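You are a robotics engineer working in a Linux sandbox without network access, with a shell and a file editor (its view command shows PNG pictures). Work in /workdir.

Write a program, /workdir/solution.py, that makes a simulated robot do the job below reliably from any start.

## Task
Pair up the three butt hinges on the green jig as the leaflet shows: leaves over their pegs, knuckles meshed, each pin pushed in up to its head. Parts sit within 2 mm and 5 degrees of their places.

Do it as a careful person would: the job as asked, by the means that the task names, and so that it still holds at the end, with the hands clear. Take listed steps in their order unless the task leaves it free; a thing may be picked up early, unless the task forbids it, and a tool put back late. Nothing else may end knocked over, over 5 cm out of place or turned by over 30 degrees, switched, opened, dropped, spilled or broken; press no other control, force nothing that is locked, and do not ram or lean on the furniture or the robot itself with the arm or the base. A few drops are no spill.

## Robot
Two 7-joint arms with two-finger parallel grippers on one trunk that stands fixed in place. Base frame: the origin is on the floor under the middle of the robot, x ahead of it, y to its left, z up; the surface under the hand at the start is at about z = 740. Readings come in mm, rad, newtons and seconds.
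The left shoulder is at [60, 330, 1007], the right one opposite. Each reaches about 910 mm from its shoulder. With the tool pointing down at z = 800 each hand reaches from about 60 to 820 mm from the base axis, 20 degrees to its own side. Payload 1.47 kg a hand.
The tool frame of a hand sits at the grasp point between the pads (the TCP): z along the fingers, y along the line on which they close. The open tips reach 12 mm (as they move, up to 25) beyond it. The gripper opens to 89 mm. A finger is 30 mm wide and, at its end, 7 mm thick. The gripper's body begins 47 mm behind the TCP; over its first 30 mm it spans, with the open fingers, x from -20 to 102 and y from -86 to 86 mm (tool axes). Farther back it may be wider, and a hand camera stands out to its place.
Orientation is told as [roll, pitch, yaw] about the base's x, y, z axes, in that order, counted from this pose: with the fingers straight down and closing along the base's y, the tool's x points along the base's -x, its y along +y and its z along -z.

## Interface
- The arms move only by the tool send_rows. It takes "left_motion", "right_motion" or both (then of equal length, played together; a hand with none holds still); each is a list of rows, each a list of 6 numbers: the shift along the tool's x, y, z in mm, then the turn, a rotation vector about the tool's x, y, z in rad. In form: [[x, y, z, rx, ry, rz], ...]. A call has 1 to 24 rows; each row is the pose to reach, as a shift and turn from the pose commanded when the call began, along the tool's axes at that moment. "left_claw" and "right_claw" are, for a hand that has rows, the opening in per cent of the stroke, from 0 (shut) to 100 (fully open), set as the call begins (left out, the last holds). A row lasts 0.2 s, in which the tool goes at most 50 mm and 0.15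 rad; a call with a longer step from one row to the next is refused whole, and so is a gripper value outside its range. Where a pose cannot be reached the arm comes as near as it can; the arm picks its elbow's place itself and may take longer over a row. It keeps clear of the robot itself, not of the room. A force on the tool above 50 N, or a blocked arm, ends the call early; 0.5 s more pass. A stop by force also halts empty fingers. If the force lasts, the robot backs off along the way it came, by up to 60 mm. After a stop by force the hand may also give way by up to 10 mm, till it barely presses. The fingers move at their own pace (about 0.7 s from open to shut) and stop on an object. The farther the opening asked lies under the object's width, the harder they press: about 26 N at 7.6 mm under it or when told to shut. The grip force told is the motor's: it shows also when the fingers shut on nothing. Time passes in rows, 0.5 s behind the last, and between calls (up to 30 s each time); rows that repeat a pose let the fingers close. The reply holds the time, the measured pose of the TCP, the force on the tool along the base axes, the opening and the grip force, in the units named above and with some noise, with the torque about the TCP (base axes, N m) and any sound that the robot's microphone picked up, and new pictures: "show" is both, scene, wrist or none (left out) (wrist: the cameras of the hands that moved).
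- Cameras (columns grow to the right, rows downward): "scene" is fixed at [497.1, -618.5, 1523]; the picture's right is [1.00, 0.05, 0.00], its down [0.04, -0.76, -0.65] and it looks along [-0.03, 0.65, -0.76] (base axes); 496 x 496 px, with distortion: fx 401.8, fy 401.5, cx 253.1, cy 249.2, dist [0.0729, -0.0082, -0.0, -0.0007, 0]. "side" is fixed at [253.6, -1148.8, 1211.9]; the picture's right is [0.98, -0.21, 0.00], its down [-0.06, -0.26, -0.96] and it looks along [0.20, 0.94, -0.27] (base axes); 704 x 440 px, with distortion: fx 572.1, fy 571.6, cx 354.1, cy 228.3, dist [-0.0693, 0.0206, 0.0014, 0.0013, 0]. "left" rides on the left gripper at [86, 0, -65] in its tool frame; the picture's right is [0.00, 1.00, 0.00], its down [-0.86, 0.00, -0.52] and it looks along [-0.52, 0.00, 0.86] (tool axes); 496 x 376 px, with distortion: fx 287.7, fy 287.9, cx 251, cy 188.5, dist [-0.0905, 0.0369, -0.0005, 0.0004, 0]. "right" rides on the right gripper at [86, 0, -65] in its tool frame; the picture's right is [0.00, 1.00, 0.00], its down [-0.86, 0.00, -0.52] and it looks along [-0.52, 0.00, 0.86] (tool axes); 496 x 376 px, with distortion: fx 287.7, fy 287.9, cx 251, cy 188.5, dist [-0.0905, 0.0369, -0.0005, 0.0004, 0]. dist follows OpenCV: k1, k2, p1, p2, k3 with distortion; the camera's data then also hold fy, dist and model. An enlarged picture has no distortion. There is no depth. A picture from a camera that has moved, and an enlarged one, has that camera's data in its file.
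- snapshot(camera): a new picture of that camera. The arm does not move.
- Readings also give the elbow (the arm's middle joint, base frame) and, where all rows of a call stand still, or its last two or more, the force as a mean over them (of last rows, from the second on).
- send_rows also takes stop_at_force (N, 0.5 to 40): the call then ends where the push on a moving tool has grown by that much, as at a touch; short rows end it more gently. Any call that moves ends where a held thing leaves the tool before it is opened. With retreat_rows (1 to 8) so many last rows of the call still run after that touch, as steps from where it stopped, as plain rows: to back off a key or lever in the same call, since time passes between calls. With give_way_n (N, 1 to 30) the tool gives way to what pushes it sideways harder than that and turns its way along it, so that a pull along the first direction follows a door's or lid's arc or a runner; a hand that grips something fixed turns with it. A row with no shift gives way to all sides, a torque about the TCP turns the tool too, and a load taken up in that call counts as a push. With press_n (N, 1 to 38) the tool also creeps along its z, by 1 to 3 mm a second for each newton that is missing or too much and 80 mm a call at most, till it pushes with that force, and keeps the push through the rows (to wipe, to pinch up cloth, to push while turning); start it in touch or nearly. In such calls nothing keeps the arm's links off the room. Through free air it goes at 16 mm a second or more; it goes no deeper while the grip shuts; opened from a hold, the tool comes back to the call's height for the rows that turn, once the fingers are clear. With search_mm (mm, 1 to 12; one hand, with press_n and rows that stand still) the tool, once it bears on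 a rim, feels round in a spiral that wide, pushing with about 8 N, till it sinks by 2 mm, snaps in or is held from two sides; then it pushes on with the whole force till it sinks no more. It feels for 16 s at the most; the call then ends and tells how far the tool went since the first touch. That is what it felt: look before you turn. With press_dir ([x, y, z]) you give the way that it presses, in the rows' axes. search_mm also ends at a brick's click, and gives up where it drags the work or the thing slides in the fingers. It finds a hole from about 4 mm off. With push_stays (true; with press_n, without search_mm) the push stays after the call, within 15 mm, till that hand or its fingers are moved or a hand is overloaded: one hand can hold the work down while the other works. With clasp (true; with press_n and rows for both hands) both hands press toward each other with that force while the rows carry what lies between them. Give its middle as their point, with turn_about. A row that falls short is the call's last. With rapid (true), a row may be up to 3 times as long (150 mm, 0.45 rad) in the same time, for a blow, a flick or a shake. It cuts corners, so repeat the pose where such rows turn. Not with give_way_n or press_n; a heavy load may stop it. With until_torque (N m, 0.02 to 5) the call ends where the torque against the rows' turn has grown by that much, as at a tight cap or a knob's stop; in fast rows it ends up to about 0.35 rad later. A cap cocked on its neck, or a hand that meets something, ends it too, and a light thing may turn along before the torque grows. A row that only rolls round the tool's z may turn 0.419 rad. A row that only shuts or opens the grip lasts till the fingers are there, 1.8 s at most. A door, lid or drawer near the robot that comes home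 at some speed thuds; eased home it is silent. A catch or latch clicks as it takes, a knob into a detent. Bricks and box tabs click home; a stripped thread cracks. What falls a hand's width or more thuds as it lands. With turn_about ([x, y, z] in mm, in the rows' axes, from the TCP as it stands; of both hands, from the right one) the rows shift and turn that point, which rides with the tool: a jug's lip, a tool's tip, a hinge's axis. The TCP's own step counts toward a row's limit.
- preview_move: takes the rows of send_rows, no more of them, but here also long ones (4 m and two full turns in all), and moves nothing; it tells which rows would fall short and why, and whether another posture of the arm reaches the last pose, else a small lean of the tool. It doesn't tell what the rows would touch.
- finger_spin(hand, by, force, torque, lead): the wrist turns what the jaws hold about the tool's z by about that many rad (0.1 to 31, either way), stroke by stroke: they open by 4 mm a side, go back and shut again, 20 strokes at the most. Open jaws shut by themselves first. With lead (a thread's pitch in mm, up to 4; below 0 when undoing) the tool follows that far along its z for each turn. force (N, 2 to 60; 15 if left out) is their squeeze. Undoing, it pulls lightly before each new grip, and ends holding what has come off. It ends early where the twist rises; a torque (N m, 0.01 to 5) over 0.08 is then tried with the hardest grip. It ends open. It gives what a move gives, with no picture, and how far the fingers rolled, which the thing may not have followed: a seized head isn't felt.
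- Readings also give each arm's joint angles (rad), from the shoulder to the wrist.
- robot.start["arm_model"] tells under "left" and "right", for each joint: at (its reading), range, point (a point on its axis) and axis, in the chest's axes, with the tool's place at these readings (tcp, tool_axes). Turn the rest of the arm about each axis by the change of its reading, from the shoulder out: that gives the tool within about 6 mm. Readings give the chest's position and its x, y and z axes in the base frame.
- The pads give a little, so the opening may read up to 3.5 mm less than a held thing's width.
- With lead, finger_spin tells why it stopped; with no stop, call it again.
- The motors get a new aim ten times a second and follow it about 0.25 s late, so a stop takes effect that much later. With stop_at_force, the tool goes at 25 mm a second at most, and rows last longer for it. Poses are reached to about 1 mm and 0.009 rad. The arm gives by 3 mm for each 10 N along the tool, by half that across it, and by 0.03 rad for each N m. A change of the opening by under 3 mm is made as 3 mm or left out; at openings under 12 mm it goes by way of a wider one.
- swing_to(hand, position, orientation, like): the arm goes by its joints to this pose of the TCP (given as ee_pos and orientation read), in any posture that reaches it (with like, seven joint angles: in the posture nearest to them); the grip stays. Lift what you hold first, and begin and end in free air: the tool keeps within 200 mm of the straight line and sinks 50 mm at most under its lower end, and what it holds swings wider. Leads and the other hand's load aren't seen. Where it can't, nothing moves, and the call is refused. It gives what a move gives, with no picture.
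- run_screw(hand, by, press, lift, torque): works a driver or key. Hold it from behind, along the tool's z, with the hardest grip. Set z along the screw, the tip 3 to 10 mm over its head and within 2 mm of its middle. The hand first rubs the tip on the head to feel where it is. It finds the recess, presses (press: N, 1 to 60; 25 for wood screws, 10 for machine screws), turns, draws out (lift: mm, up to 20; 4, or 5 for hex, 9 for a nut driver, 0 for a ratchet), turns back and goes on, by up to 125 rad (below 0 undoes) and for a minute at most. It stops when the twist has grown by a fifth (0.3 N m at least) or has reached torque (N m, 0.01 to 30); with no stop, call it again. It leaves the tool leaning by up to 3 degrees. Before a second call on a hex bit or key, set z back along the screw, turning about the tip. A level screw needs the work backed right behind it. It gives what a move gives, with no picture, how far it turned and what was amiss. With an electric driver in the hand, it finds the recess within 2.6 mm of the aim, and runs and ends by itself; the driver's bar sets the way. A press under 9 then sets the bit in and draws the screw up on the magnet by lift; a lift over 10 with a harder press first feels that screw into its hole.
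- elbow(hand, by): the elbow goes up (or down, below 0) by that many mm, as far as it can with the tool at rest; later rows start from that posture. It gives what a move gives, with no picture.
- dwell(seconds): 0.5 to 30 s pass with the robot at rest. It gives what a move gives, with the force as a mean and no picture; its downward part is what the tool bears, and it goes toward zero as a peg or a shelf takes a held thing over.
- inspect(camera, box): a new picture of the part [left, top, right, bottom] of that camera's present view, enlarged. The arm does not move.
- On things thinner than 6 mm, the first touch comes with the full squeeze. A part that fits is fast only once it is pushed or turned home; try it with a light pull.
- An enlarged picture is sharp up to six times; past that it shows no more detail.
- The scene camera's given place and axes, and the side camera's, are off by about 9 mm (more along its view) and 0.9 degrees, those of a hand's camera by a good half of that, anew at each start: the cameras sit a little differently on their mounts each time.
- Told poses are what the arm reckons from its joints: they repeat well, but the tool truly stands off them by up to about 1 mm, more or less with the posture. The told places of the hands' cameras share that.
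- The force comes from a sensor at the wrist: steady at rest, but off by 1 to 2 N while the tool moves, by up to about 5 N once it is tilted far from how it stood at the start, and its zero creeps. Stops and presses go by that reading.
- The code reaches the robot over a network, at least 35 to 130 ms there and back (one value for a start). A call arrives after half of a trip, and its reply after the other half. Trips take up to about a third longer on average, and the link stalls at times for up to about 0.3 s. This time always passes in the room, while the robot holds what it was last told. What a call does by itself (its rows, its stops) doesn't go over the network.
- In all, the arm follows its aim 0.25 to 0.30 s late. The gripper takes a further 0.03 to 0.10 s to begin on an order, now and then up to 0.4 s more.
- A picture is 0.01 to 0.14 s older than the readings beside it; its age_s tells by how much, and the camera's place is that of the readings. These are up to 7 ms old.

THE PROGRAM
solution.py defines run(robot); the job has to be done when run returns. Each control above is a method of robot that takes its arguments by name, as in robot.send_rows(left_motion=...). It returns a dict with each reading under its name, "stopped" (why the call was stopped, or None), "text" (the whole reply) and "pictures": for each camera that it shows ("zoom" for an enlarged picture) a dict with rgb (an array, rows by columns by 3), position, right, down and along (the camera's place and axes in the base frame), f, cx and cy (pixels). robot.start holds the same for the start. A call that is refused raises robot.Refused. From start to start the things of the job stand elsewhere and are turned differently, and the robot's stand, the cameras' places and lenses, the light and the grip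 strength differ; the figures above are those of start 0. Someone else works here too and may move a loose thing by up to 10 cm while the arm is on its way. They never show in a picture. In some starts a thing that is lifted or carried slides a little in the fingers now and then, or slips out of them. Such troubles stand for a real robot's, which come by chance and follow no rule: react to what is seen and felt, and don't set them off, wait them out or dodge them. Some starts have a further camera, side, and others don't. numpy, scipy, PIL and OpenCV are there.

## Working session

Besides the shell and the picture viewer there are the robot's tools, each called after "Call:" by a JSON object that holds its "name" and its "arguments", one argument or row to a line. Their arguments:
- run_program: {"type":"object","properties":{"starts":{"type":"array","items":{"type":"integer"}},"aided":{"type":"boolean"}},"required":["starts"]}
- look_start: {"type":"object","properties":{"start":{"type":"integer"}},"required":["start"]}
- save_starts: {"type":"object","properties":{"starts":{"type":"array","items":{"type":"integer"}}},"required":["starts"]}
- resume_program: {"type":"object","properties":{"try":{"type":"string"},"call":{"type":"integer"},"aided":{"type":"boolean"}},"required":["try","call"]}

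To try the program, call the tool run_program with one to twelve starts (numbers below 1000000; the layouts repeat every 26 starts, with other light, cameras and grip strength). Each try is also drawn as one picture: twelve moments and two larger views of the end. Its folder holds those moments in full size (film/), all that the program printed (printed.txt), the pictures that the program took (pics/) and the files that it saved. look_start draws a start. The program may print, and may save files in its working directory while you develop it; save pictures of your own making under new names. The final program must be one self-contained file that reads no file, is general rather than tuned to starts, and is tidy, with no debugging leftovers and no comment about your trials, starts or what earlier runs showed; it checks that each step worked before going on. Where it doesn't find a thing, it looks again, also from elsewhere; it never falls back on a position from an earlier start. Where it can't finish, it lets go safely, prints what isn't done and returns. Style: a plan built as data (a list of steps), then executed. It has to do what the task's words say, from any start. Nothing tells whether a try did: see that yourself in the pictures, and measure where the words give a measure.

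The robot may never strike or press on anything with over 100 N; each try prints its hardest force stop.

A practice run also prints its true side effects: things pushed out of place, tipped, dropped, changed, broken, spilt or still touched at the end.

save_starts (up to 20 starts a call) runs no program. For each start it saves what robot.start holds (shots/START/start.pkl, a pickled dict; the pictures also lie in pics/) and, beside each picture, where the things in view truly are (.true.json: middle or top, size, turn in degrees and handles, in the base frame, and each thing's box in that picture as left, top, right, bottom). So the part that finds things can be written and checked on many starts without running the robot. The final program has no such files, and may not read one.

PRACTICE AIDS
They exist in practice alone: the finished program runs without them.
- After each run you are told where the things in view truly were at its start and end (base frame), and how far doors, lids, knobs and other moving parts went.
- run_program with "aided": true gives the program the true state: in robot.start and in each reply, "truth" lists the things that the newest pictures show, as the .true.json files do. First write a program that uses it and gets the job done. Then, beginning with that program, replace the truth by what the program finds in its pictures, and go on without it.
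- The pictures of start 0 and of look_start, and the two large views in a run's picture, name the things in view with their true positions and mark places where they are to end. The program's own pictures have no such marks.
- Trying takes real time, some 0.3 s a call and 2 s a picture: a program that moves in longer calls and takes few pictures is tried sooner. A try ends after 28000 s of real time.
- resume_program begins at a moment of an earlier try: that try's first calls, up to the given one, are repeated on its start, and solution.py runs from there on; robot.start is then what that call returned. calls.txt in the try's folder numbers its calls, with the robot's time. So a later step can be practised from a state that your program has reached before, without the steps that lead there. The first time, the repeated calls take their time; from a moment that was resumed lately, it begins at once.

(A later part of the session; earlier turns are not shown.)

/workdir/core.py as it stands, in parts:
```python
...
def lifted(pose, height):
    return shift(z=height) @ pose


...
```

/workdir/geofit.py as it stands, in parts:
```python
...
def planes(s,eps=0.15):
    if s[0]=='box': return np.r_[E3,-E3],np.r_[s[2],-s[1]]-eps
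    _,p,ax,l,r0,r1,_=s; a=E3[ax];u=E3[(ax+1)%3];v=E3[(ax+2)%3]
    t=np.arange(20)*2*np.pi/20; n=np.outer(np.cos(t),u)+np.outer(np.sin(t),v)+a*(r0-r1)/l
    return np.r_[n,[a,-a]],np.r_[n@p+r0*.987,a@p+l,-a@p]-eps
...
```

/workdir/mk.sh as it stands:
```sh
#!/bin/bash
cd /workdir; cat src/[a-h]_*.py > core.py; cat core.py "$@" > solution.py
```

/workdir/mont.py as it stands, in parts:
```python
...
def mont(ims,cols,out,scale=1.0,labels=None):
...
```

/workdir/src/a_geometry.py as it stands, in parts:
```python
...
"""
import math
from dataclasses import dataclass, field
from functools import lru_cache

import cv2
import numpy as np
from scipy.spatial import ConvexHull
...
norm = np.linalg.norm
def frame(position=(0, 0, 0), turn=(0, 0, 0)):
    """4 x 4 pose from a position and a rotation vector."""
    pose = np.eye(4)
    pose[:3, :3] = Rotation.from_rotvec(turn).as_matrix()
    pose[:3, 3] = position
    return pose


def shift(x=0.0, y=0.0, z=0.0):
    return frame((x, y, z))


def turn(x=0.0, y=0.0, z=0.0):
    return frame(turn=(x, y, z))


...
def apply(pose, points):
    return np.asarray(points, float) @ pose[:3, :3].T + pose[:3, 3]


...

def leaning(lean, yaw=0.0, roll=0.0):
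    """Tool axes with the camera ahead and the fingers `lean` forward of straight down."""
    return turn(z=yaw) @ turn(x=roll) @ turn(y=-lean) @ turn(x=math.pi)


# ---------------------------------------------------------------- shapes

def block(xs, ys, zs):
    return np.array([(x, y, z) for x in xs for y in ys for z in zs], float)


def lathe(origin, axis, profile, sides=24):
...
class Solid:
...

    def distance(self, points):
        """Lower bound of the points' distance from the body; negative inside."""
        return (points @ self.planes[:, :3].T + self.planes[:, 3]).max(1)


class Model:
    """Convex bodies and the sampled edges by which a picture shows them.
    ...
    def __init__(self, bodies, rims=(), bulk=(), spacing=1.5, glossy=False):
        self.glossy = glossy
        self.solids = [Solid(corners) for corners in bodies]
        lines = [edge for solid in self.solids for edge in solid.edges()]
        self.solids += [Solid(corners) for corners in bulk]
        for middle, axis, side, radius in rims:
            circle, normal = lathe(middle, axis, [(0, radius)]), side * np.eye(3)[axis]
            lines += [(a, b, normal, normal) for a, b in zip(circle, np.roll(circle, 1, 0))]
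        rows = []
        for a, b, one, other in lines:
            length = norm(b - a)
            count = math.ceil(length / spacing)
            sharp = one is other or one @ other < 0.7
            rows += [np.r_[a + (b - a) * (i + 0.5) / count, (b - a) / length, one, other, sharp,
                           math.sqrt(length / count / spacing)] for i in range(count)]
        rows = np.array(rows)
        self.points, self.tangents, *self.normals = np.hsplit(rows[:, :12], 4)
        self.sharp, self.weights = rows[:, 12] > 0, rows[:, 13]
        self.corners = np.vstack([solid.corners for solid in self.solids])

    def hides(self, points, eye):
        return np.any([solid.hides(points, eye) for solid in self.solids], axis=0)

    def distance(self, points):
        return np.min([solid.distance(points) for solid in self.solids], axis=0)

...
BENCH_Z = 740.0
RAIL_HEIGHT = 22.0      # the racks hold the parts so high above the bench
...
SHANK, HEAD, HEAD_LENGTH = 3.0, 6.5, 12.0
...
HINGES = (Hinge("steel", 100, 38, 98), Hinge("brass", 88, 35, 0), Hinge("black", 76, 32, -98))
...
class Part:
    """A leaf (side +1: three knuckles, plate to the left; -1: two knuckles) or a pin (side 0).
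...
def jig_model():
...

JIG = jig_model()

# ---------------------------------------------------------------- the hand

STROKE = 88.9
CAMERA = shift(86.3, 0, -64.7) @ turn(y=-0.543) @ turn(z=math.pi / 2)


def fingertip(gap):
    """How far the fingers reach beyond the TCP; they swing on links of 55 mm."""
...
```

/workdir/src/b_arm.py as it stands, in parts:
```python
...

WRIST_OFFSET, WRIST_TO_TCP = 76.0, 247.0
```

```bash
cd /workdir && cat src/e_motion.py src/f_job.py src/z_dev.py
```

```text
# ---------------------------------------------------------------- one arm with its hand and camera

class Setback(Exception):
    """A step did not work and has to be tried anew."""


class Dropped(Setback):
    """The part has left the fingers."""


TOOL_AT_ZERO = np.diag([-1.0, 1.0, -1.0])


class Arm:
    """Moves one arm and takes its pictures. Poses are those that its camera's told place implies."""

    def __init__(self, robot, name, side):
        self.robot, self.name, self.side = robot, name, side
        self.kinematics = Kinematics(robot.start["arm_model"][name], np.array(robot.start["chest position"]))
        self.mount = np.eye(4)      # from the camera's told place to its true one
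        self.bias = np.eye(4)       # from the tool's reading to its pose
        self.note(robot.start)

    def note(self, reply):
        self.reading = frame(reply[self.name + "_ee_pos"])
        self.reading[:3, :3] = Rotation.from_euler("xyz", reply[self.name + "_orientation"]).as_matrix() @ TOOL_AT_ZERO
        self.gap = reply[self.name + "_finger_gap"]
        self.force = np.array(reply[self.name + "_force"])
        self.stopped = reply.get("stopped")

    @property
    def pose(self):
        return self.reading @ self.bias

    def look(self):
        view = View(self.robot.snapshot(camera=self.name)["pictures"][self.name], self.gap)
        self.bias = inv(self.reading) @ view.told @ inv(CAMERA)
        return view

    def send(self, rows, gap=None, **options):
        options[self.name + "_motion"] = np.asarray(rows, float).tolist()
        if gap is not None:
            options[self.name + "_claw"] = float(np.clip(100 * gap / STROKE, 0, 100))
        self.note(self.robot.send_rows(**options))

    def rows_through(self, poses, step):
        """Rows along straight lines through the poses, at most `step` mm apart."""
        rows = [np.zeros(6)]
        for pose in poses:
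            start, end = rows[-1], six(inv(self.reading) @ pose @ inv(self.bias))
            count = math.ceil(max(norm((end - start)[:3]) / step, norm((end - start)[3:]) / 0.12, 1))
            rows += [start + (end - start) * (i + 1) / count for i in range(count)]
        return rows[1:]

    def move(self, *poses, step=40, hold=2, gap=None, force=None):
        """Go straight through the poses; with `force`, only up to a touch. Tells whether it got there."""
        rows = self.rows_through(poses, step)
        if len(rows) + hold > 24:
            if len(poses) == 1:
                poses = (self.reading @ frame(*np.split(rows[len(rows) // 2], 2)) @ self.bias,) + poses
            return all(self.move(pose, step=step, hold=hold * (pose is poses[-1]), gap=gap, force=force) for pose in poses)
        self.send(rows + rows[-1:] * hold, gap, **({"stop_at_force": force} if force else {}))
        return not self.stopped and norm((self.pose - poses[-1])[:3, 3]) < 6

    def set_gap(self, gap):
        self.send(np.zeros((3, 6)), gap)

    def swing(self, pose):
        """Go by the joints to a pose, taking up the elbow-up posture."""
        reading, like = pose @ inv(self.bias), self.kinematics.posture(pose)
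        orientation = Rotation.from_matrix(reading[:3, :3] @ TOOL_AT_ZERO).as_euler("xyz")
        self.note(self.robot.swing_to(hand=self.name, position=reading[:3, 3].tolist(),
                                      orientation=orientation.tolist(), like=like.tolist()))


# ---------------------------------------------------------------- grips

SQUEEZE = 0.0           # the pads give by about so much
LEANS = (0.45, 0.35, 0.55, 0.25, 0.65, 0.15, 0.75, 0.85)


@dataclass
class Grip:
    pose: np.ndarray    # of the tool, in the part's frame
    width: float        # of the part between the pads


def leaf_grip(part, lean, roll=0.14):
    """Across the leaf, rolled so that the pad at the plate's edge faces the pad on the knuckle."""
    side, axes = part.side, leaning(lean, roll=-part.side * roll)
    across = -side * axes[:3, 1]
    low, high = KNUCKLE * across[2] - KNUCKLE, side * part.hinge.width * across[1]
    corners = apply(axes, hand_model(round(high - low - SQUEEZE)).corners)
    corners = corners[corners @ across < 0]
    lowest = corners[corners[:, 2].argmin()]
    if side > 0:
        x, z = -min(2.5 * (1 / math.tan(lean) - math.tan(lean)), 13), 0.7
    else:
        x, z = -18 + 5.3 * math.tan(lean), 1.5
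    z -= lowest[2]
    return Grip(shift(x - lowest[0], ((low + high) / 2 - z * across[2]) / across[1], z) @ axes, high - low)


def pin_grip(lean, depth):
    """On the head, the fingers' lowest corner `depth` under the axis."""
    axes = leaning(lean)
    corners = apply(axes, hand_model(round(2 * HEAD - SQUEEZE)).corners)
    lowest = corners[corners[:, 2].argmin()]
    x = -1.5 - min((depth + 0.3) / math.tan(lean), 22)
    return Grip(shift(x - lowest[0], 0, -depth - lowest[2]) @ axes, 2 * HEAD)


def lifted(pose, height):
    return shift(z=height) @ pose


def aimed(target, distance, axes):
    """Tool pose with these axes that has the target in the middle of the camera's picture."""
    return shift(*target) @ axes @ shift(*-apply(CAMERA, (0, 0, distance)))


# ---------------------------------------------------------------- the job

CARRY_Z = 805.0
YAWS = np.arange(72) * math.pi / 36


class Job:
    def __init__(self, robot):
        self.robot = robot
        self.arms = (Arm(robot, "left", 1), Arm(robot, "right", -1))
        self.jig = {}           # the jig's pose as each arm sees it
        self.wood = {}          # the bench's colour in each camera
        self.lies = {}          # where each loose part was last seen
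        self.seated = []
        self.busy = None

    def arm_for(self, part):
        return self.arms[part.side < 1]

    def hand_in(self, arm, view, sought=False):
        return Sighting(view, hand_model(view.gap), lambda: inv(CAMERA @ arm.mount), sought)

    def surroundings(self, arm, view, jig, sought=True):
        to_camera = inv(view.told @ arm.mount)
        return ([self.hand_in(arm, view), Sighting(view, JIG, lambda: to_camera @ jig.pose, sought)]
                + [Sighting(view, part.model, lambda part=part: to_camera @ jig.pose @ part.seat, sought)
                   for part in self.seated])

    def survey(self):
        for arm in self.arms:
            arm.move(shift(400, arm.side * 280, 1070) @ turn(z=math.pi) @ leaning(0), hold=0, gap=STROKE)
        for arm in self.arms:
            arm.swing(shift(520, arm.side * 230, 1090) @ leaning(0.54))
        found = []
        self.overview = {}
        for arm in self.arms:
            view = self.overview[arm] = arm.look()
            self.wood[arm] = wood_colour(view)
            green = tints(view, self.wood[arm], CAMERA)["green"]
            found += matches(view, view.told, green, JIG, BENCH_Z, 10, np.linspace(-0.2, 0.2, 9), 1)
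        self.jig = dict.fromkeys(self.arms, max(found, key=lambda match: match[0])[1])

    def take_turn(self, arm):
        if self.busy is not arm:
            for other in self.arms:
                if other is not arm:
                    self.park(other)
            self.busy = arm

    def park(self, arm):
        if arm.pose[2, 3] < 900:
            arm.move(lifted(arm.pose, 900 - arm.pose[2, 3]), hold=0)
        arm.swing(shift(400, np.clip(self.jig[arm][1, 3] + arm.side * 340, -430, 430), 1060) @ leaning(0.3))

    def calibrate(self, arm):
        self.take_turn(arm)
        views = []
        for yaw, lean, distance, aside, gap in ((0, 0.85, 290, 0, STROKE), (0.3, 0.6, 230, 60, STROKE), (-0.6, 0.7, 240, 40, 45)):
            arm.move(aimed(apply(self.jig[arm], (50, arm.side * aside, 30)), distance, leaning(lean, arm.side * yaw)), gap=gap)
            views.append(arm.look())
            if len(views) == 1:
                green = tints(views[0], self.wood[arm], CAMERA)["green"]
                self.jig[arm] = matches(views[0], views[0].told, green, JIG, BENCH_Z, 15, np.linspace(-0.2, 0.2, 17), 1)[0][1]
        mount, jig = Unknown(np.eye(4), 5, 0.012), Unknown(self.jig[arm], (15, 15, 0.5), (0.001, 0.001, 0.05))
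        slips = [Unknown(np.eye(4), 0.6, 0.002) for _ in views]
        jigs = [Sighting(view, JIG, lambda view=view, slip=slip: inv(view.told @ slip.pose @ mount.pose) @ jig.pose)
                for view, slip in zip(views, slips)]
        hands = [Sighting(view, hand_model(view.gap), lambda: inv(CAMERA @ mount.pose), False) for view in views]
        fit(jigs + hands, [mount, jig], (20, 16, 12, 10, 8, 6, 4, 3))
        for hand in hands[1:]:
            hand.sought = True
        fit(jigs + hands, [mount, jig] + slips, (4, 3, 2, 2))
        if min(seen.support for seen in jigs) < 0.55:
            raise Setback("the jig is not clearly seen")
        arm.mount, self.jig[arm] = mount.pose, jig.pose
        view = self.overview[arm]
        maps = tints(view, self.wood[arm], CAMERA @ arm.mount)
        for part in PARTS:
            if self.arm_for(part) is arm:
                score, self.lies[part] = matches(view, view.told @ arm.mount, maps[part.hinge.finish], part.model,
                                                 BENCH_Z + RAIL_HEIGHT + 3 * part.is_pin, 3 * (not part.is_pin), YAWS, 1)[0]

    def choose_grip(self, arm, part):
        for lean in sorted(LEANS, key=lambda lean: abs(lean - (0.76 if part.is_pin else 0.46))):
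            flat = self.lies[part][2, 3] < 752
            grip = pin_grip(lean, 5.5 if flat else 8) if part.is_pin else leaf_grip(part, lean, 0.04 if flat else 0.14)
            poses = [pose @ grip.pose for pose in (self.lies[part], self.jig[arm] @ part.seat)]
            if all(200 < arm.kinematics.stretch(pose) < 625 and arm.kinematics.posture(pose) is not None for pose in poses):
                return grip
        raise Setback("it is out of reach")

    def recognise(self, arm, view, part):
        """The part's pose as it lies loose in this picture, or None."""
        camera, best = view.told @ arm.mount, (0.5, None)
        tint = tints(view, self.wood[arm], CAMERA @ arm.mount)[part.hinge.finish]
        for height, pitch in ((RAIL_HEIGHT + SHANK, 0), (HEAD, 0.035)) if part.is_pin else ((RAIL_HEIGHT, 0), (0, 0)):
            for score, guess in matches(view, camera, tint, part.model, BENCH_Z + height, 0 if part.is_pin else PLATE, YAWS, 2):
                if score > 0.3:
                    lie = Unknown(guess @ turn(y=pitch), (4, 4, 1.5), (0.01, 0.01, 0.06))
                    seen = Sighting(view, part.model, lambda: inv(camera) @ lie.pose)
                    fit([seen, self.hand_in(arm, view)], [lie], (5, 4, 3, 2, 2))
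                    best = max(best, (seen.support * min(1, 0.2 + seen.shown), lie.pose), key=lambda entry: entry[0])
            if best[0] > 0.7:
                break
        return best[1]

    def travel(self, arm, pose, gap=None):
        if arm.pose[2, 3] > 1000:
            arm.swing(lifted(pose, max(0, 900 - pose[2, 3])))
        arm.move(pose, gap=gap)

    def find(self, arm, part):
        places = [(self.lies[part] @ shift(x=part.is_pin * part.hinge.length / 2), 230), (self.lies[part], 320)]
        places += [(self.lies[other], 280) for other in PARTS if other.side == part.side and other != part]
        for place, distance in places:
            spot = np.r_[place[:2, 3] + (10, 0), 765]
            self.travel(arm, aimed(spot, distance, leaning(0.7 if spot[0] > 600 else 0.45)), STROKE)
            pose = self.recognise(arm, arm.look(), part)
            if pose is not None:
                self.lies[part] = pose
                return
        raise Setback("it is not to be seen")

    def measure_loose(self, arm, part):
        view = arm.look()
        lie = Unknown(self.lies[part], (2, 2, 1.5), (0.01, 0.01, 0.03))
        seen = Sighting(view, part.model, lambda: inv(view.told @ arm.mount) @ lie.pose)
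        fit([seen, self.hand_in(arm, view)], [lie], (6, 4, 3, 2, 2))
        if seen.support < 0.45:
            raise Setback("it is not where it was")
        self.lies[part] = lie.pose

    def carry(self, arm, *poses, **options):
        gap = arm.gap
        arrived = arm.move(*poses, **options)
        if arm.gap < gap - 3 or "left the tool" in (arm.stopped or ""):
            raise Dropped("it slipped out of the fingers")
        return arrived

    def pick(self, arm, part):
        self.find(arm, part)
        grip = self.choose_grip(arm, part)
        arm.move(lifted(self.lies[part] @ grip.pose, 50), lifted(self.lies[part] @ grip.pose, 22), gap=grip.width + 10)
        self.measure_loose(arm, part)
        if not arm.move(self.lies[part] @ grip.pose, step=3, force=5):
            raise Setback("the fingers met something")
        self.held = inv(arm.pose) @ self.lies[part]
        arm.set_gap(0)
        if abs(arm.gap - grip.width + SQUEEZE) > 3:
            raise Setback("the fingers missed it")
        self.carry(arm, lifted(arm.pose, 10), step=4, hold=0)
        self.carry(arm, lifted(arm.pose, CARRY_Z - self.lies[part][2, 3] - 10), step=15, hold=0)
        return self.held

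    def measure_held(self, arm, part, held):
        view = arm.look()
        jig = Unknown(self.jig[arm], (1.5, 1.5, 1.0), (0.002, 0.002, 0.005))
        hold = Unknown(held, (2, 1, 1.5), (0.02, 0.02, 0.02))
        seen = Sighting(view, part.model, lambda: inv(CAMERA @ arm.mount) @ hold.pose)
        fit(self.surroundings(arm, view, jig) + [seen], [jig, hold])
        self.jig[arm] = jig.pose
        return hold.pose

    def line_up(self, arm, part, held, offset):
        for _ in range(4):
            self.carry(arm, self.jig[arm] @ part.seat @ offset @ inv(held), step=25, hold=3)
            held = self.measure_held(arm, part, held)
            error = six(inv(self.jig[arm] @ part.seat @ offset) @ arm.pose @ held)
            if norm(error[:3]) < 1.5 and norm(error[3:]) < 0.02:
                break
        return held

    def place_leaf(self, arm, part, held):
        self.carry(arm, lifted(self.jig[arm] @ part.seat @ inv(held), CARRY_Z - BENCH_Z - BLOCK_HEIGHT), step=25, hold=0)
        held = self.line_up(arm, part, held, shift(z=14))
        seat = self.jig[arm] @ part.seat @ inv(held)
        self.carry(arm, lifted(seat, 8), lifted(seat, 0.3 if part.side > 0 else 2), step=1.2, force=4)
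        arm.set_gap(arm.gap + 11)
        arm.move(lifted(arm.pose, 15), step=6, hold=0)
        arm.move(lifted(arm.pose, 45), gap=STROKE)

    def insert_pin(self, arm, part, held):
        length = part.hinge.length
        start = shift(x=-length - 12)
        self.carry(arm, lifted(self.jig[arm] @ part.seat @ start @ inv(held), CARRY_Z - BENCH_Z - 40), step=25, hold=0)
        held = self.line_up(arm, part, held, start)
        seat = self.jig[arm] @ part.seat
        self.carry(arm, seat @ shift(x=-length - 2) @ inv(held), seat @ shift(x=-length + 8) @ inv(held), step=1.5, force=5, hold=0)
        self.carry(arm, seat @ shift(x=-8) @ inv(held), step=4, force=8, hold=0)
        self.carry(arm, seat @ shift(x=1.5) @ inv(held), step=1, force=8)
        arm.set_gap(arm.gap + 12)
        arm.move(lifted(arm.pose, 20), step=6, hold=0)
        arm.move(shift(10, 0, 45) @ arm.pose, gap=STROKE)

    def check(self, arm, part):
        view = arm.look()
        jig = Unknown(self.jig[arm], (1.5, 1.5, 1.0), (0.002, 0.002, 0.005))
        seat = Unknown(part.seat, 2, (0.03, 0.03, 0.03))
        seen = Sighting(view, part.model, lambda: inv(view.told @ arm.mount) @ jig.pose @ seat.pose)
        fit(self.surroundings(arm, view, jig) + [seen], [jig, seat])
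        self.seated.append(part)

    def mount(self, part):
        arm = self.arm_for(part)
        self.take_turn(arm)
        for attempt in range(3):
            try:
                held = self.pick(arm, part)
                (self.insert_pin if part.is_pin else self.place_leaf)(arm, part, held)
                return self.check(arm, part)
            except Setback as setback:
                log("SETBACK", setback)
                if isinstance(setback, Dropped):
                    self.lies[part] = arm.pose @ self.held
                arm.set_gap(arm.gap + 10)
                arm.move(lifted(arm.pose, 40), step=10)
        raise Setback("gave up")


PARTS = [Part(hinge, side) for hinge in HINGES for side in (1, -1, 0)]


def run(robot):
    job = Job(robot)
    job.survey()
    for arm in job.arms[::-1]:
        job.calibrate(arm)
    for part in PARTS:
        job.mount(part)
    job.park(job.busy)


# ======== development logging
import pickle, traceback, sys, os
np.set_printoptions(precision=2,suppress=True,linewidth=200)
LOG=open('dev.txt','w'); N=[0]; CALL=[0]; TRUTH={}; FITS=[]
def log(*a): print(*a,file=LOG,flush=True)
def fmt(v): return '['+' '.join(f'{x:.1f}' for x in v[:3])+'|'+' '.join(f'{1000*x:.0f}' for x in v[3:])+']'
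def caller():
    f=sys._getframe(2)
    while f and not isinstance(f.f_locals.get('self'),Job): f=f.f_back
    return f.f_code.co_name if f else '?'
def draw(sightings,scale=2):
    ims={}
    for s in sightings:
        im=ims.setdefault(id(s.view),cv2.resize(s.view.image[...,::-1].astype('uint8'),None,fx=scale,fy=scale,interpolation=cv2.INTER_CUBIC))
        if not s.sought: continue
        keep=s.support,s.shown; r=s.measure(sightings,2); s.support,s.shown=keep
        if not r: continue
        for q,o in zip(s.view.pixels(apply(s.place(),r[0])),r[2]):
            x,y=np.round((q+.5)*scale-.5).astype(int); im[y:y+2,x:x+2]=(0,255,0) if abs(o)<.9 else (0,0,255)
    return list(ims.values())
_fit=fit
def fit(sightings,unknowns,*a,**k):
    r=_fit(sightings,unknowns,*a,**k); N[0]+=1; c=caller()
    log(f'   fit{N[0]}',c,' '.join(fmt(u.offset) for u in unknowns[:3]),'sup',' '.join(f'{s.support:.2f}/{s.shown:.1f}' for s in sightings if s.sought and s.shown>.02))
    cv2.imwrite(f'f{N[0]:03d}.jpg',draw(sightings)[-1])
    return r
_move=Arm.move
def move(self,*p,**k):
    r=_move(self,*p,**k); e=six(inv(p[-1])@self.pose); e[:3]=(self.pose-p[-1])[:3,3]
    if k.get('force') or not r or VERBOSE: log(f'   c{CALL[0]}',caller(),self.name[0],self.pose[:3,3].round(1),'err',fmt(e),'F',self.force,'gap',self.gap,(self.stopped or '')[:60], '' if r else 'SHORT')
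    return r
Arm.move=move
_gap=Arm.set_gap
def set_gap(self,*a,**k):
    _gap(self,*a,**k); log(f'   c{CALL[0]} gap',self.gap,'F',self.force,self.stopped or '')
Arm.set_gap=set_gap
_mount=Job.mount
def mount(self,part):
    log('==',part,'call',CALL[0]); return _mount(self,part)
Job.mount=mount
class Spy:
    def __init__(s,r): s._r=r; s.start=r.start; s.Refused=r.Refused
    def __getattr__(s,n):
        f=getattr(s._r,n)
        def g(**k):
            r=f(**k); CALL[0]+=1
            for t in r.get('truth') or []:
                key=t['name']+('L' if t['name']=='parts board' and t['centre'][1]>0 else ''); o=TRUTH.get(key); TRUTH[key]=t
                if o and any(w in key for w in ('leaf','pin','board')) and (norm(np.subtract(o['centre'],t['centre']))>2.5 or abs(o['yaw']-t['yaw'])>3):
                    log('   TRUTH c%d'%CALL[0],key,o['centre'],o['yaw'],'->',t['centre'],t['yaw'],'tilt',t['tilt'])
            if 'sound' in r.get('text','').lower() or r.get('sound') or r.get('sounds'): log('   SOUND',[l for l in r['text'].split('\n') if 'sound' in l.lower()])
            if n in('snapshot','inspect'): FITS.append((CALL[0],r['pictures'],r.get('truth')))
            return r
        return g
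_run=run
VERBOSE=False
def run(robot):
    try: _run(Spy(robot))
    except Exception: log(traceback.format_exc()); print('EXC',traceback.format_exc()[-300:])
    pickle.dump(FITS,open('pics.pkl','wb'))
```

View /workdir/start0/pics/000_scene.png

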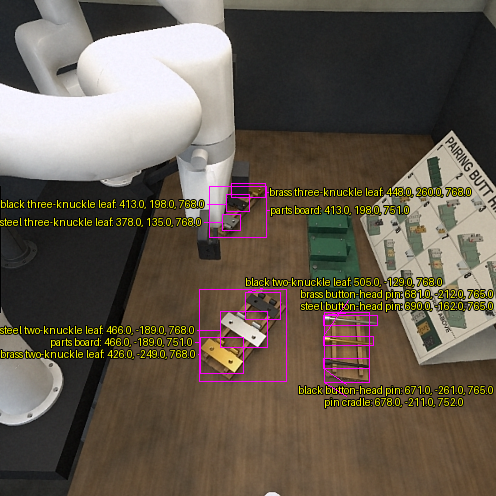

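```bash
cd /workdir && cat dbg.py mont.py; ls shots shots/0 shots/0/pics runs/012_start1 | head -120; cat runs/012_start1/dev.txt | cut -c1-220 | tail -60
```

```text
import cv2,numpy as np
from mont import mont
import core
def draw(sightings,scale=2,radius=2):
    ims={}
    for s in sightings:
        im=ims.setdefault(id(s.view),cv2.resize(s.view.image[...,::-1].astype('uint8'),None,fx=scale,fy=scale,interpolation=cv2.INTER_CUBIC))
        r=s.measure(sightings,radius)
        if not r: continue
        px=s.view.pixels(core.apply(s.place(),r[0]))
        for q,o in zip(px,r[2]):
            c=(255,128,0) if not s.sought else (0,255,0) if abs(o)<.9 else (0,0,255)
            x,y=np.round((q+.5)*scale-.5).astype(int); im[y:y+1+(scale>1),x:x+1+(scale>1)]=c
    return list(ims.values())
from core import *

def tname(p): return str(p).replace('pin','button-head pin')
def tpose(p,t):
    y=math.radians(t['yaw']+(-90 if p.side>0 else 90))
    c=((p.hinge.length-12)/2,0,0) if p.is_pin else (0,p.side*(p.hinge.width-6)/2,6)
    return shift(*t['centre'])@turn(z=y)@shift(*-np.array(c))
def calib(out,h,s):
    txt=open(f'runs/008_start{s}/printed.txt').read(); c=np.array(txt.split('jig [')[1].split(']')[0].split(),float)
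    views=[View(o['pic'],88.9) for o in out if o['h']==h and o['tag']=='jig']
    M=Unknown(np.eye(4),5,.012); J=Unknown(shift(c[0]-60,c[1],BENCH_Z),(15,15,.5),(.001,.001,.05))
    V=[Unknown(np.eye(4),.6,.002) for v in views]
    S=[Sighting(v,JIG,lambda v=v,e=e:inv(v.told@M.pose@e.pose)@J.pose) for v,e in zip(views,V)]
    fit(S,[M,J],(16,12,10,8,6,4,3)); fit(S,[M,J]+V,(3,2,2))
    return M.pose,J.pose
GOOD=((0,'left'),(0,'right'),(1,'left'),(1,'right'),(2,'left'),(2,'right'),(3,'left'),(5,'left'),(8,'left'))
np.set_printoptions(precision=3,suppress=True,linewidth=160)
import sys,cv2,numpy as np,glob
def mont(ims,cols,out,scale=1.0,labels=None):
    H=max(i.shape[0] for i in ims);W=max(i.shape[1] for i in ims)
    rows=(len(ims)+cols-1)//cols
    M=np.zeros((rows*H,cols*W,3),np.uint8)
    for k,i in enumerate(ims):
        i=np.ascontiguousarray(i)
        if labels: cv2.putText(i,str(labels[k]),(4,16),0,0.5,(0,255,255),1)
        M[k//cols*H:k//cols*H+i.shape[0],k%cols*W:k%cols*W+i.shape[1]]=i
    if scale!=1: M=cv2.resize(M,None,fx=scale,fy=scale,interpolation=cv2.INTER_AREA if scale<1 else cv2.INTER_CUBIC)
    cv2.imwrite(out,M)
if __name__=='__main__':
    cols=int(sys.argv[1]); sc=float(sys.argv[2]); fs=sys.argv[3:]
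    mont([cv2.imread(f) for f in fs],cols,'v/a.png',sc,[f.split('/')[-1][:-4] for f in fs])
runs/012_start1:
calls.txt
dev.txt
f001.jpg
f002.jpg
f003.jpg
f004.jpg
f005.jpg
f006.jpg
f007.jpg
f008.jpg
f009.jpg
f010.jpg
f011.jpg
f012.jpg
f013.jpg
f014.jpg
f015.jpg
f016.jpg
f017.jpg
f018.jpg
f019.jpg
f020.jpg
f021.jpg
f022.jpg
f023.jpg
f024.jpg
f025.jpg
f026.jpg
f027.jpg
f028.jpg
f029.jpg
f030.jpg
f031.jpg
f032.jpg
f033.jpg
f034.jpg
f035.jpg
f036.jpg
f037.jpg
f038.jpg
f039.jpg
f040.jpg
f041.jpg
f042.jpg
f043.jpg
f044.jpg
f045.jpg
f046.jpg
f047.jpg
f048.jpg
f049.jpg
f050.jpg
f051.jpg
f052.jpg
f053.jpg
f054.jpg
f055.jpg
film
film.png
pics
pics.pkl
printed.txt
solution.py

shots:
0
1
10
11
12
2
3
4
5
6
7
8
9

shots/0:
pics
start.pkl

shots/0/pics:
000_left.json
000_left.png
000_left.true.json
000_right.json
000_right.png
000_right.true.json
000_scene.json
000_scene.png
000_scene.true.json
000_side.json
000_side.png
000_side.true.json
   fit40 measure_held [0.5 -0.1 0.0|0 0 -0] [-0.4 -0.3 -0.9|5 5 -5] sup 0.79/0.3 0.94/0.6 0.77/0.8 0.58/0.0 0.74/1.0
   TRUTH c148 black three-knuckle leaf [702.0, -95.0, 795.0] 90.0 -> [702.0, -95.0, 781.0] 90.0 tilt 0
   c148 carry l [701.1 -92.5 798.7] err [-0.4 -0.2 -0.3|-3 -6 4] F [-0.1 -0.1 -0.2] gap 38.4  
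   c149 gap 49.5 F [ 0.2 -0.1  0.5] 
   fit41 check [-0.1 0.2 0.0|0 -1 1] [-0.5 0.3 -1.0|10 6 -12] sup 0.76/0.4 0.94/0.6 0.87/0.8 0.47/0.1 0.73/0.9
== black two-knuckle leaf call 152
   fit42 recognise [-0.1 -0.2 0.7|-0 -2 41] sup 0.84/1.0
   fit43 recognise [-0.7 0.5 -0.5|-5 -2 -23] sup 0.46/1.0
   fit44 measure_loose [0.1 -0.1 -0.5|1 0 -2] sup 0.92/1.0
   c160 pick r [ 604.5 -190.7  787. ] err [0.2 0.7 -0.5|1 -4 -5] F [ 0.2 -0.3  0.3] gap 48.9  
   c161 gap 38.4 F [ 0.  -0.2  0.3] 
   TRUTH c162 black two-knuckle leaf [617.0, -195.0, 768.0] -123.0 -> [617.0, -196.0, 778.0] -123.0 tilt 0
   TRUTH c163 black two-knuckle leaf [617.0, -196.0, 778.0] -123.0 -> [617.0, -196.0, 811.0] -123.0 tilt 0
   TRUTH c164 black two-knuckle leaf [617.0, -196.0, 811.0] -123.0 -> [702.0, -121.0, 812.0] -90.0 tilt 0
   TRUTH c165 black two-knuckle leaf [702.0, -121.0, 812.0] -90.0 -> [702.0, -121.0, 795.0] -90.0 tilt 0
   fit45 measure_held [0.2 0.1 -0.4|0 0 -2] [-0.0 0.8 -1.0|-2 9 1] sup 0.92/0.3 0.96/0.7 0.87/0.9 0.44/0.3 0.85/0.4 0.87/1.0
   TRUTH c167 black two-knuckle leaf [702.0, -121.0, 795.0] -90.0 -> [702.0, -121.0, 783.0] -90.0 tilt 0
   c167 carry r [ 688.  -124.   802.9] err [-0.4 0.3 1.0|3 -4 -3] F [ 0.7 -0.1  2.1] gap 38.4  
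   TRUTH c168 black two-knuckle leaf [702.0, -121.0, 783.0] -90.0 -> [702.0, -121.0, 780.0] -90.0 tilt 0
   c168 gap 49.5 F [ 0.2 -0.2  0.4] 
   fit46 check [-0.1 -0.0 -0.3|-0 -0 1] [-0.4 0.3 -0.6|0 7 4] sup 0.92/0.5 0.88/0.5 0.94/0.7 0.67/0.9 0.84/0.9 0.93/0.9
== black pin call 171
   fit47 recognise [-0.0 -0.0 0.5|-0 -0 5] sup 0.87/1.0
   fit48 recognise [-1.1 0.1 -0.0|-0 -0 6] sup 0.50/1.0
   fit49 measure_loose [0.1 0.0 0.3|-0 0 1] sup 0.86/1.0
   c176 pick r [ 685.7 -351.6  785.4] err [0.2 0.2 0.1|-3 -2 1] F [ 0.2 -0.2  0.6] gap 23.1  
   c177 gap 12.9 F [ 0.2 -0.3  0.6] 
   TRUTH c178 black button-head pin [733.0, -351.0, 765.0] -90.0 -> [734.0, -351.0, 775.0] -90.0 tilt 12
   TRUTH c179 black button-head pin [734.0, -351.0, 775.0] -90.0 -> [734.0, -352.0, 803.0] -90.0 tilt 12
   TRUTH c180 black button-head pin [734.0, -352.0, 803.0] -90.0 -> [669.0, -240.0, 745.0] 161.0 tilt 140
   c180 carry r [ 598.9 -184.3  826.1] err [38.7 -76.7 1.4|7 -3 -1] F [0.2 0.  0.6] gap 0.0 stopped in row 8 (right hand): the held thing left the tool; SHORT
SETBACK it slipped out of the fingers
   TRUTH c181 black button-head pin [669.0, -240.0, 745.0] 161.0 -> [658.0, -235.0, 745.0] -28.0 tilt 7
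   c181 gap 9.9 F [ 0.2 -0.2  0.7] 
   fit50 recognise [0.7 0.1 -0.7|-0 1 -30] sup 0.92/1.0
   fit51 recognise [-0.4 -1.7 -0.3|-0 1 55] sup 0.57/1.0
   fit52 measure_loose [0.1 0.4 0.0|0 -0 -3] sup 0.36/1.0
SETBACK it is not where it was
   c187 gap 32.4 F [-0.1 -0.6  0.2] 
   fit53 recognise [-0.5 -2.1 -0.6|0 0 51] sup 0.86/1.0
   fit54 recognise [0.0 -0.0 -0.1|-0 0 14] sup 0.46/1.0
   fit55 measure_loose [-1.0 -1.4 -0.7|-0 2 -0] sup 0.49/1.0
   c193 pick r [ 636.1 -276.6  783.3] err [-0.3 -0.1 0.0|-3 -3 -1] F [ 0.  -0.5  0.2] gap 23.1  
   c194 gap 0.0 F [ 0.1 -0.4  0.3] 
SETBACK the fingers missed it
   c195 gap 9.9 F [ 0.1 -0.4  0.3] 
Traceback (most recent call last):
  File "solution.py", line 900, in run
    try: _run(Spy(robot))
         ~~~~^^^^^^^^^^^^
  File "solution.py", line 839, in run
    job.mount(part)
    ~~~~~~~~~^^^^^^
  File "solution.py", line 881, in mount
    log('==',part,'call',CALL[0]); return _mount(self,part)
                                          ~~~~~~^^^^^^^^^^^
  File "solution.py", line 827, in mount
    raise Setback("gave up")
<run_path>.Setback: gave up
```

```bash
cd /workdir && ./mk.sh && python3 - <<'E'
import pickle,cv2,numpy as np
from mont import mont
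ims=[cv2.resize(cv2.imread(f'runs/012_start1/f{n:03d}.jpg'),None,fx=.5,fy=.5,interpolation=cv2.INTER_AREA) for n in (50,52)]
for s in (0,1,2,4):
    P=pickle.load(open(f'runs/012_start{s}/pics.pkl','rb'))
    ims.append(P[0][1]['left']['rgb'][...,::-1].copy())
mont(ims,3,'v/a.png')
E
```

```text
(no output)
```

View /workdir/v/a.png

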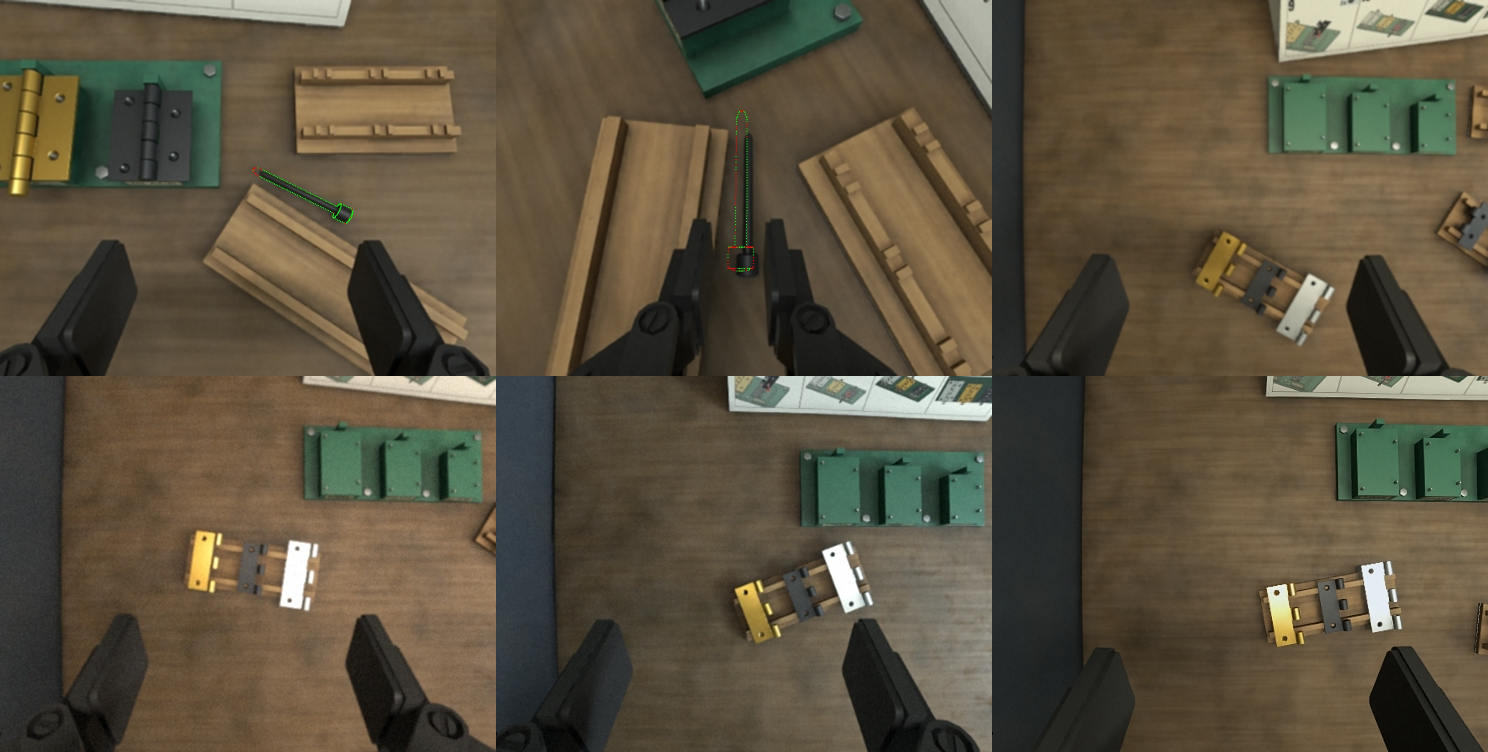

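```bash
cd /workdir && mkdir -p old && cp -r src old/src_v1 && python3 - <<'E'
import re
p='src/a_geometry.py'; s=open(p).read()
s=s.replace('''import math
from dataclasses import dataclass, field
from functools import lru_cache
''','''import math
from collections import Counter
from dataclasses import dataclass
from functools import lru_cache
from itertools import product
''')
s=s.replace('''def leaning(lean, yaw=0.0, roll=0.0):''','''def lifted(pose, height):
    return shift(z=height) @ pose


def leaning(lean, yaw=0.0, roll=0.0):''')
s=s.replace('''        self.corners = np.vstack([solid.corners for solid in self.solids])

''','''        self.corners = np.vstack([solid.corners for solid in self.solids])
        self.middle = (self.corners.min(0) + self.corners.max(0)) / 2
        self.radius = norm(self.corners - self.middle, axis=1).max()

''')
s=s.replace('''    def distance(self, points):
        return np.min([solid.distance(points) for solid in self.solids], axis=0)
''','''    def distance(self, other, pose):
        """How near the edges and corners of another model, placed in this one's frame, come to it."""
        points = apply(pose, np.vstack([other.points, other.corners]))
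        return min(solid.distance(points) for solid in self.solids)
''')
s=s.replace('''    def distance(self, points):
        """Lower bound of the points' distance from the body; negative inside."""
        return (points @ self.planes[:, :3].T + self.planes[:, 3]).max(1)
''','''    def distance(self, points):
        """Lower bound of the nearest point's distance from the body; negative inside."""
        near = points[norm(points - self.middle, axis=1) < self.radius + FAR]
        return (near @ self.planes[:, :3].T + self.planes[:, 3]).max(1).min(initial=FAR)
''')
s=s.replace('''# ---------------------------------------------------------------- shapes

''','''# ---------------------------------------------------------------- shapes

FAR = 30.0              # distances beyond this are not told apart


''')
s=s.replace('''    @property
    @lru_cache(maxsize=None)
    def model(self):''','''    @property
    def racked(self):
        """How it lies on its rack, over the base's origin."""
        return shift(z=BENCH_Z + RAIL_HEIGHT + SHANK * self.is_pin)

    @property
    def flat(self):
        """How it lies on the bare bench."""
        if self.is_pin:
            return shift(z=BENCH_Z + HEAD) @ turn(y=(HEAD - SHANK) / self.hinge.length)
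        return shift(z=BENCH_Z)

    def middle(self, pose):
        return apply(pose, self.model.middle)

    @property
    @lru_cache(maxsize=None)
    def rack(self):
        """The stretch of rack under it, in its frame."""
        x, y, _ = self.model.middle
        half, floor = 25 if self.is_pin else 36, BENCH_Z - self.racked[2, 3]
        x += 38 - self.hinge.length / 2 if self.is_pin else 0
        return Model([block((x - 42, x + 42), (y - half, y + half), (floor, floor + 9.5))]
                     + [block((x + end * 22, x + end * 30), (y - half, y + half), (floor + 9.5, 0)) for end in (-1, 1)],
                     spacing=3)

    @property
    @lru_cache(maxsize=None)
    def model(self):''')
s=s.replace('''JIG = jig_model()
''','''JIG = jig_model()
LEAFLET = Model([np.vstack([block((145, 400), (-220, 220), (0,)), block((290, 400), (-220, 220), (220,))])], spacing=10)
PARTS = [Part(hinge, side) for hinge in HINGES for side in (1, -1, 0)]
''')
s=s.replace('''CAMERA = shift(86.3, 0, -64.7) @ turn(y=-0.543) @ turn(z=math.pi / 2)
''','''CAMERA = shift(86.3, 0, -64.7) @ turn(y=-0.543) @ turn(z=math.pi / 2)
PALM = Model([block((-20, 102), (-60, 60), (-47, -77)), block((-42, 42), (-50, 50), (-77, -200))], spacing=8)
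WRIST_OFFSET, WRIST_TO_TCP = 76.0, 247.0
''')
open(p,'w').write(s)
p='src/b_arm.py'; s=open(p).read()
s=s.replace('''

WRIST_OFFSET, WRIST_TO_TCP = 76.0, 247.0
''','\n')
open(p,'w').write(s)
E
python3 - <<'E'
import json
for s in (0,5):
    for t in json.load(open(f'/workdir/shots/{s}/pics/000_scene.true.json')) if True else []:
        print({k:v for k,v in t.items() if k!='box'}) if isinstance(t,dict) else print(t)
    break
E
tail -5 src/b_arm.py; python3 mont.py 3 0.75 shots/{0,2,4,5,6,7,8,9,10}/pics/000_side.png 2>&1 | tail -1; ls shots/*/pics/000_side.png
```

```text
time_s
things
            angles = np.clip(angles + step * min(1, 0.3 / norm(step)), self.limits[0] + 0.1, self.limits[1] - 0.1)
            if norm(step) < 2e-3:
                break
        return angles if norm(error) < 3e-3 else None

shots/0/pics/000_side.png
shots/1/pics/000_side.png
shots/10/pics/000_side.png
shots/11/pics/000_side.png
shots/12/pics/000_side.png
shots/2/pics/000_side.png
shots/3/pics/000_side.png
shots/4/pics/000_side.png
shots/5/pics/000_side.png
shots/6/pics/000_side.png
shots/7/pics/000_side.png
shots/8/pics/000_side.png
shots/9/pics/000_side.png
```

```bash
cd /workdir && python3 - <<'E'
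import json,cv2
from mont import mont
for t in json.load(open('shots/0/pics/000_scene.true.json'))['things']: print({k:v for k,v in t.items() if k!='box'})
mont([cv2.imread(f'shots/{s}/pics/000_side.png')[80:380,250:704] for s in (0,3,5,6,8,11)],3,'v/a.png')
E
```

```text
{'name': 'steel three-knuckle leaf', 'centre': [378.0, 135.0, 768.0], 'size': [44.0, 100.0, 12.0], 'yaw': 61.0, 'tilt': 0, 'foot_top_z': [762.0, 774.0]}
{'name': 'steel two-knuckle leaf', 'centre': [466.0, -189.0, 768.0], 'size': [44.0, 100.0, 12.0], 'yaw': -123.0, 'tilt': 0, 'foot_top_z': [762.0, 774.0]}
{'name': 'steel button-head pin', 'centre': [690.0, -162.0, 765.0], 'size': [13.0, 112.0, 13.0], 'yaw': -94.0, 'tilt': 11, 'foot_top_z': [757.0, 773.0]}
{'name': 'brass three-knuckle leaf', 'centre': [448.0, 260.0, 768.0], 'size': [41.0, 88.0, 12.0], 'yaw': 61.0, 'tilt': 0, 'foot_top_z': [762.0, 774.0]}
{'name': 'brass two-knuckle leaf', 'centre': [426.0, -249.0, 768.0], 'size': [41.0, 88.0, 12.0], 'yaw': -123.0, 'tilt': 0, 'foot_top_z': [762.0, 774.0]}
{'name': 'brass button-head pin', 'centre': [681.0, -212.0, 765.0], 'size': [13.0, 100.0, 13.0], 'yaw': -94.0, 'tilt': 11, 'foot_top_z': [757.0, 773.0]}
{'name': 'black three-knuckle leaf', 'centre': [413.0, 198.0, 768.0], 'size': [38.0, 76.0, 12.0], 'yaw': 61.0, 'tilt': 0, 'foot_top_z': [762.0, 774.0]}
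{'name': 'black two-knuckle leaf', 'centre': [505.0, -129.0, 768.0], 'size': [38.0, 76.0, 12.0], 'yaw': -123.0, 'tilt': 0, 'foot_top_z': [762.0, 774.0]}
{'name': 'black button-head pin', 'centre': [671.0, -261.0, 765.0], 'size': [13.0, 88.0, 13.0], 'yaw': -94.0, 'tilt': 11, 'foot_top_z': [757.0, 773.0]}
{'name': 'parts board', 'centre': [466.0, -189.0, 751.0], 'size': [208.0, 80.0, 22.0], 'yaw': -123.0, 'tilt': 0, 'foot_top_z': [740.0, 762.0]}
{'name': 'parts board', 'centre': [413.0, 198.0, 751.0], 'size': [208.0, 80.0, 22.0], 'yaw': -119.0, 'tilt': 0, 'foot_top_z': [740.0, 762.0]}
{'name': 'pin cradle', 'centre': [678.0, -211.0, 752.0], 'size': [144.0, 84.0, 25.0], 'yaw': -94.0, 'tilt': 0, 'foot_top_z': [740.0, 765.0]}
```

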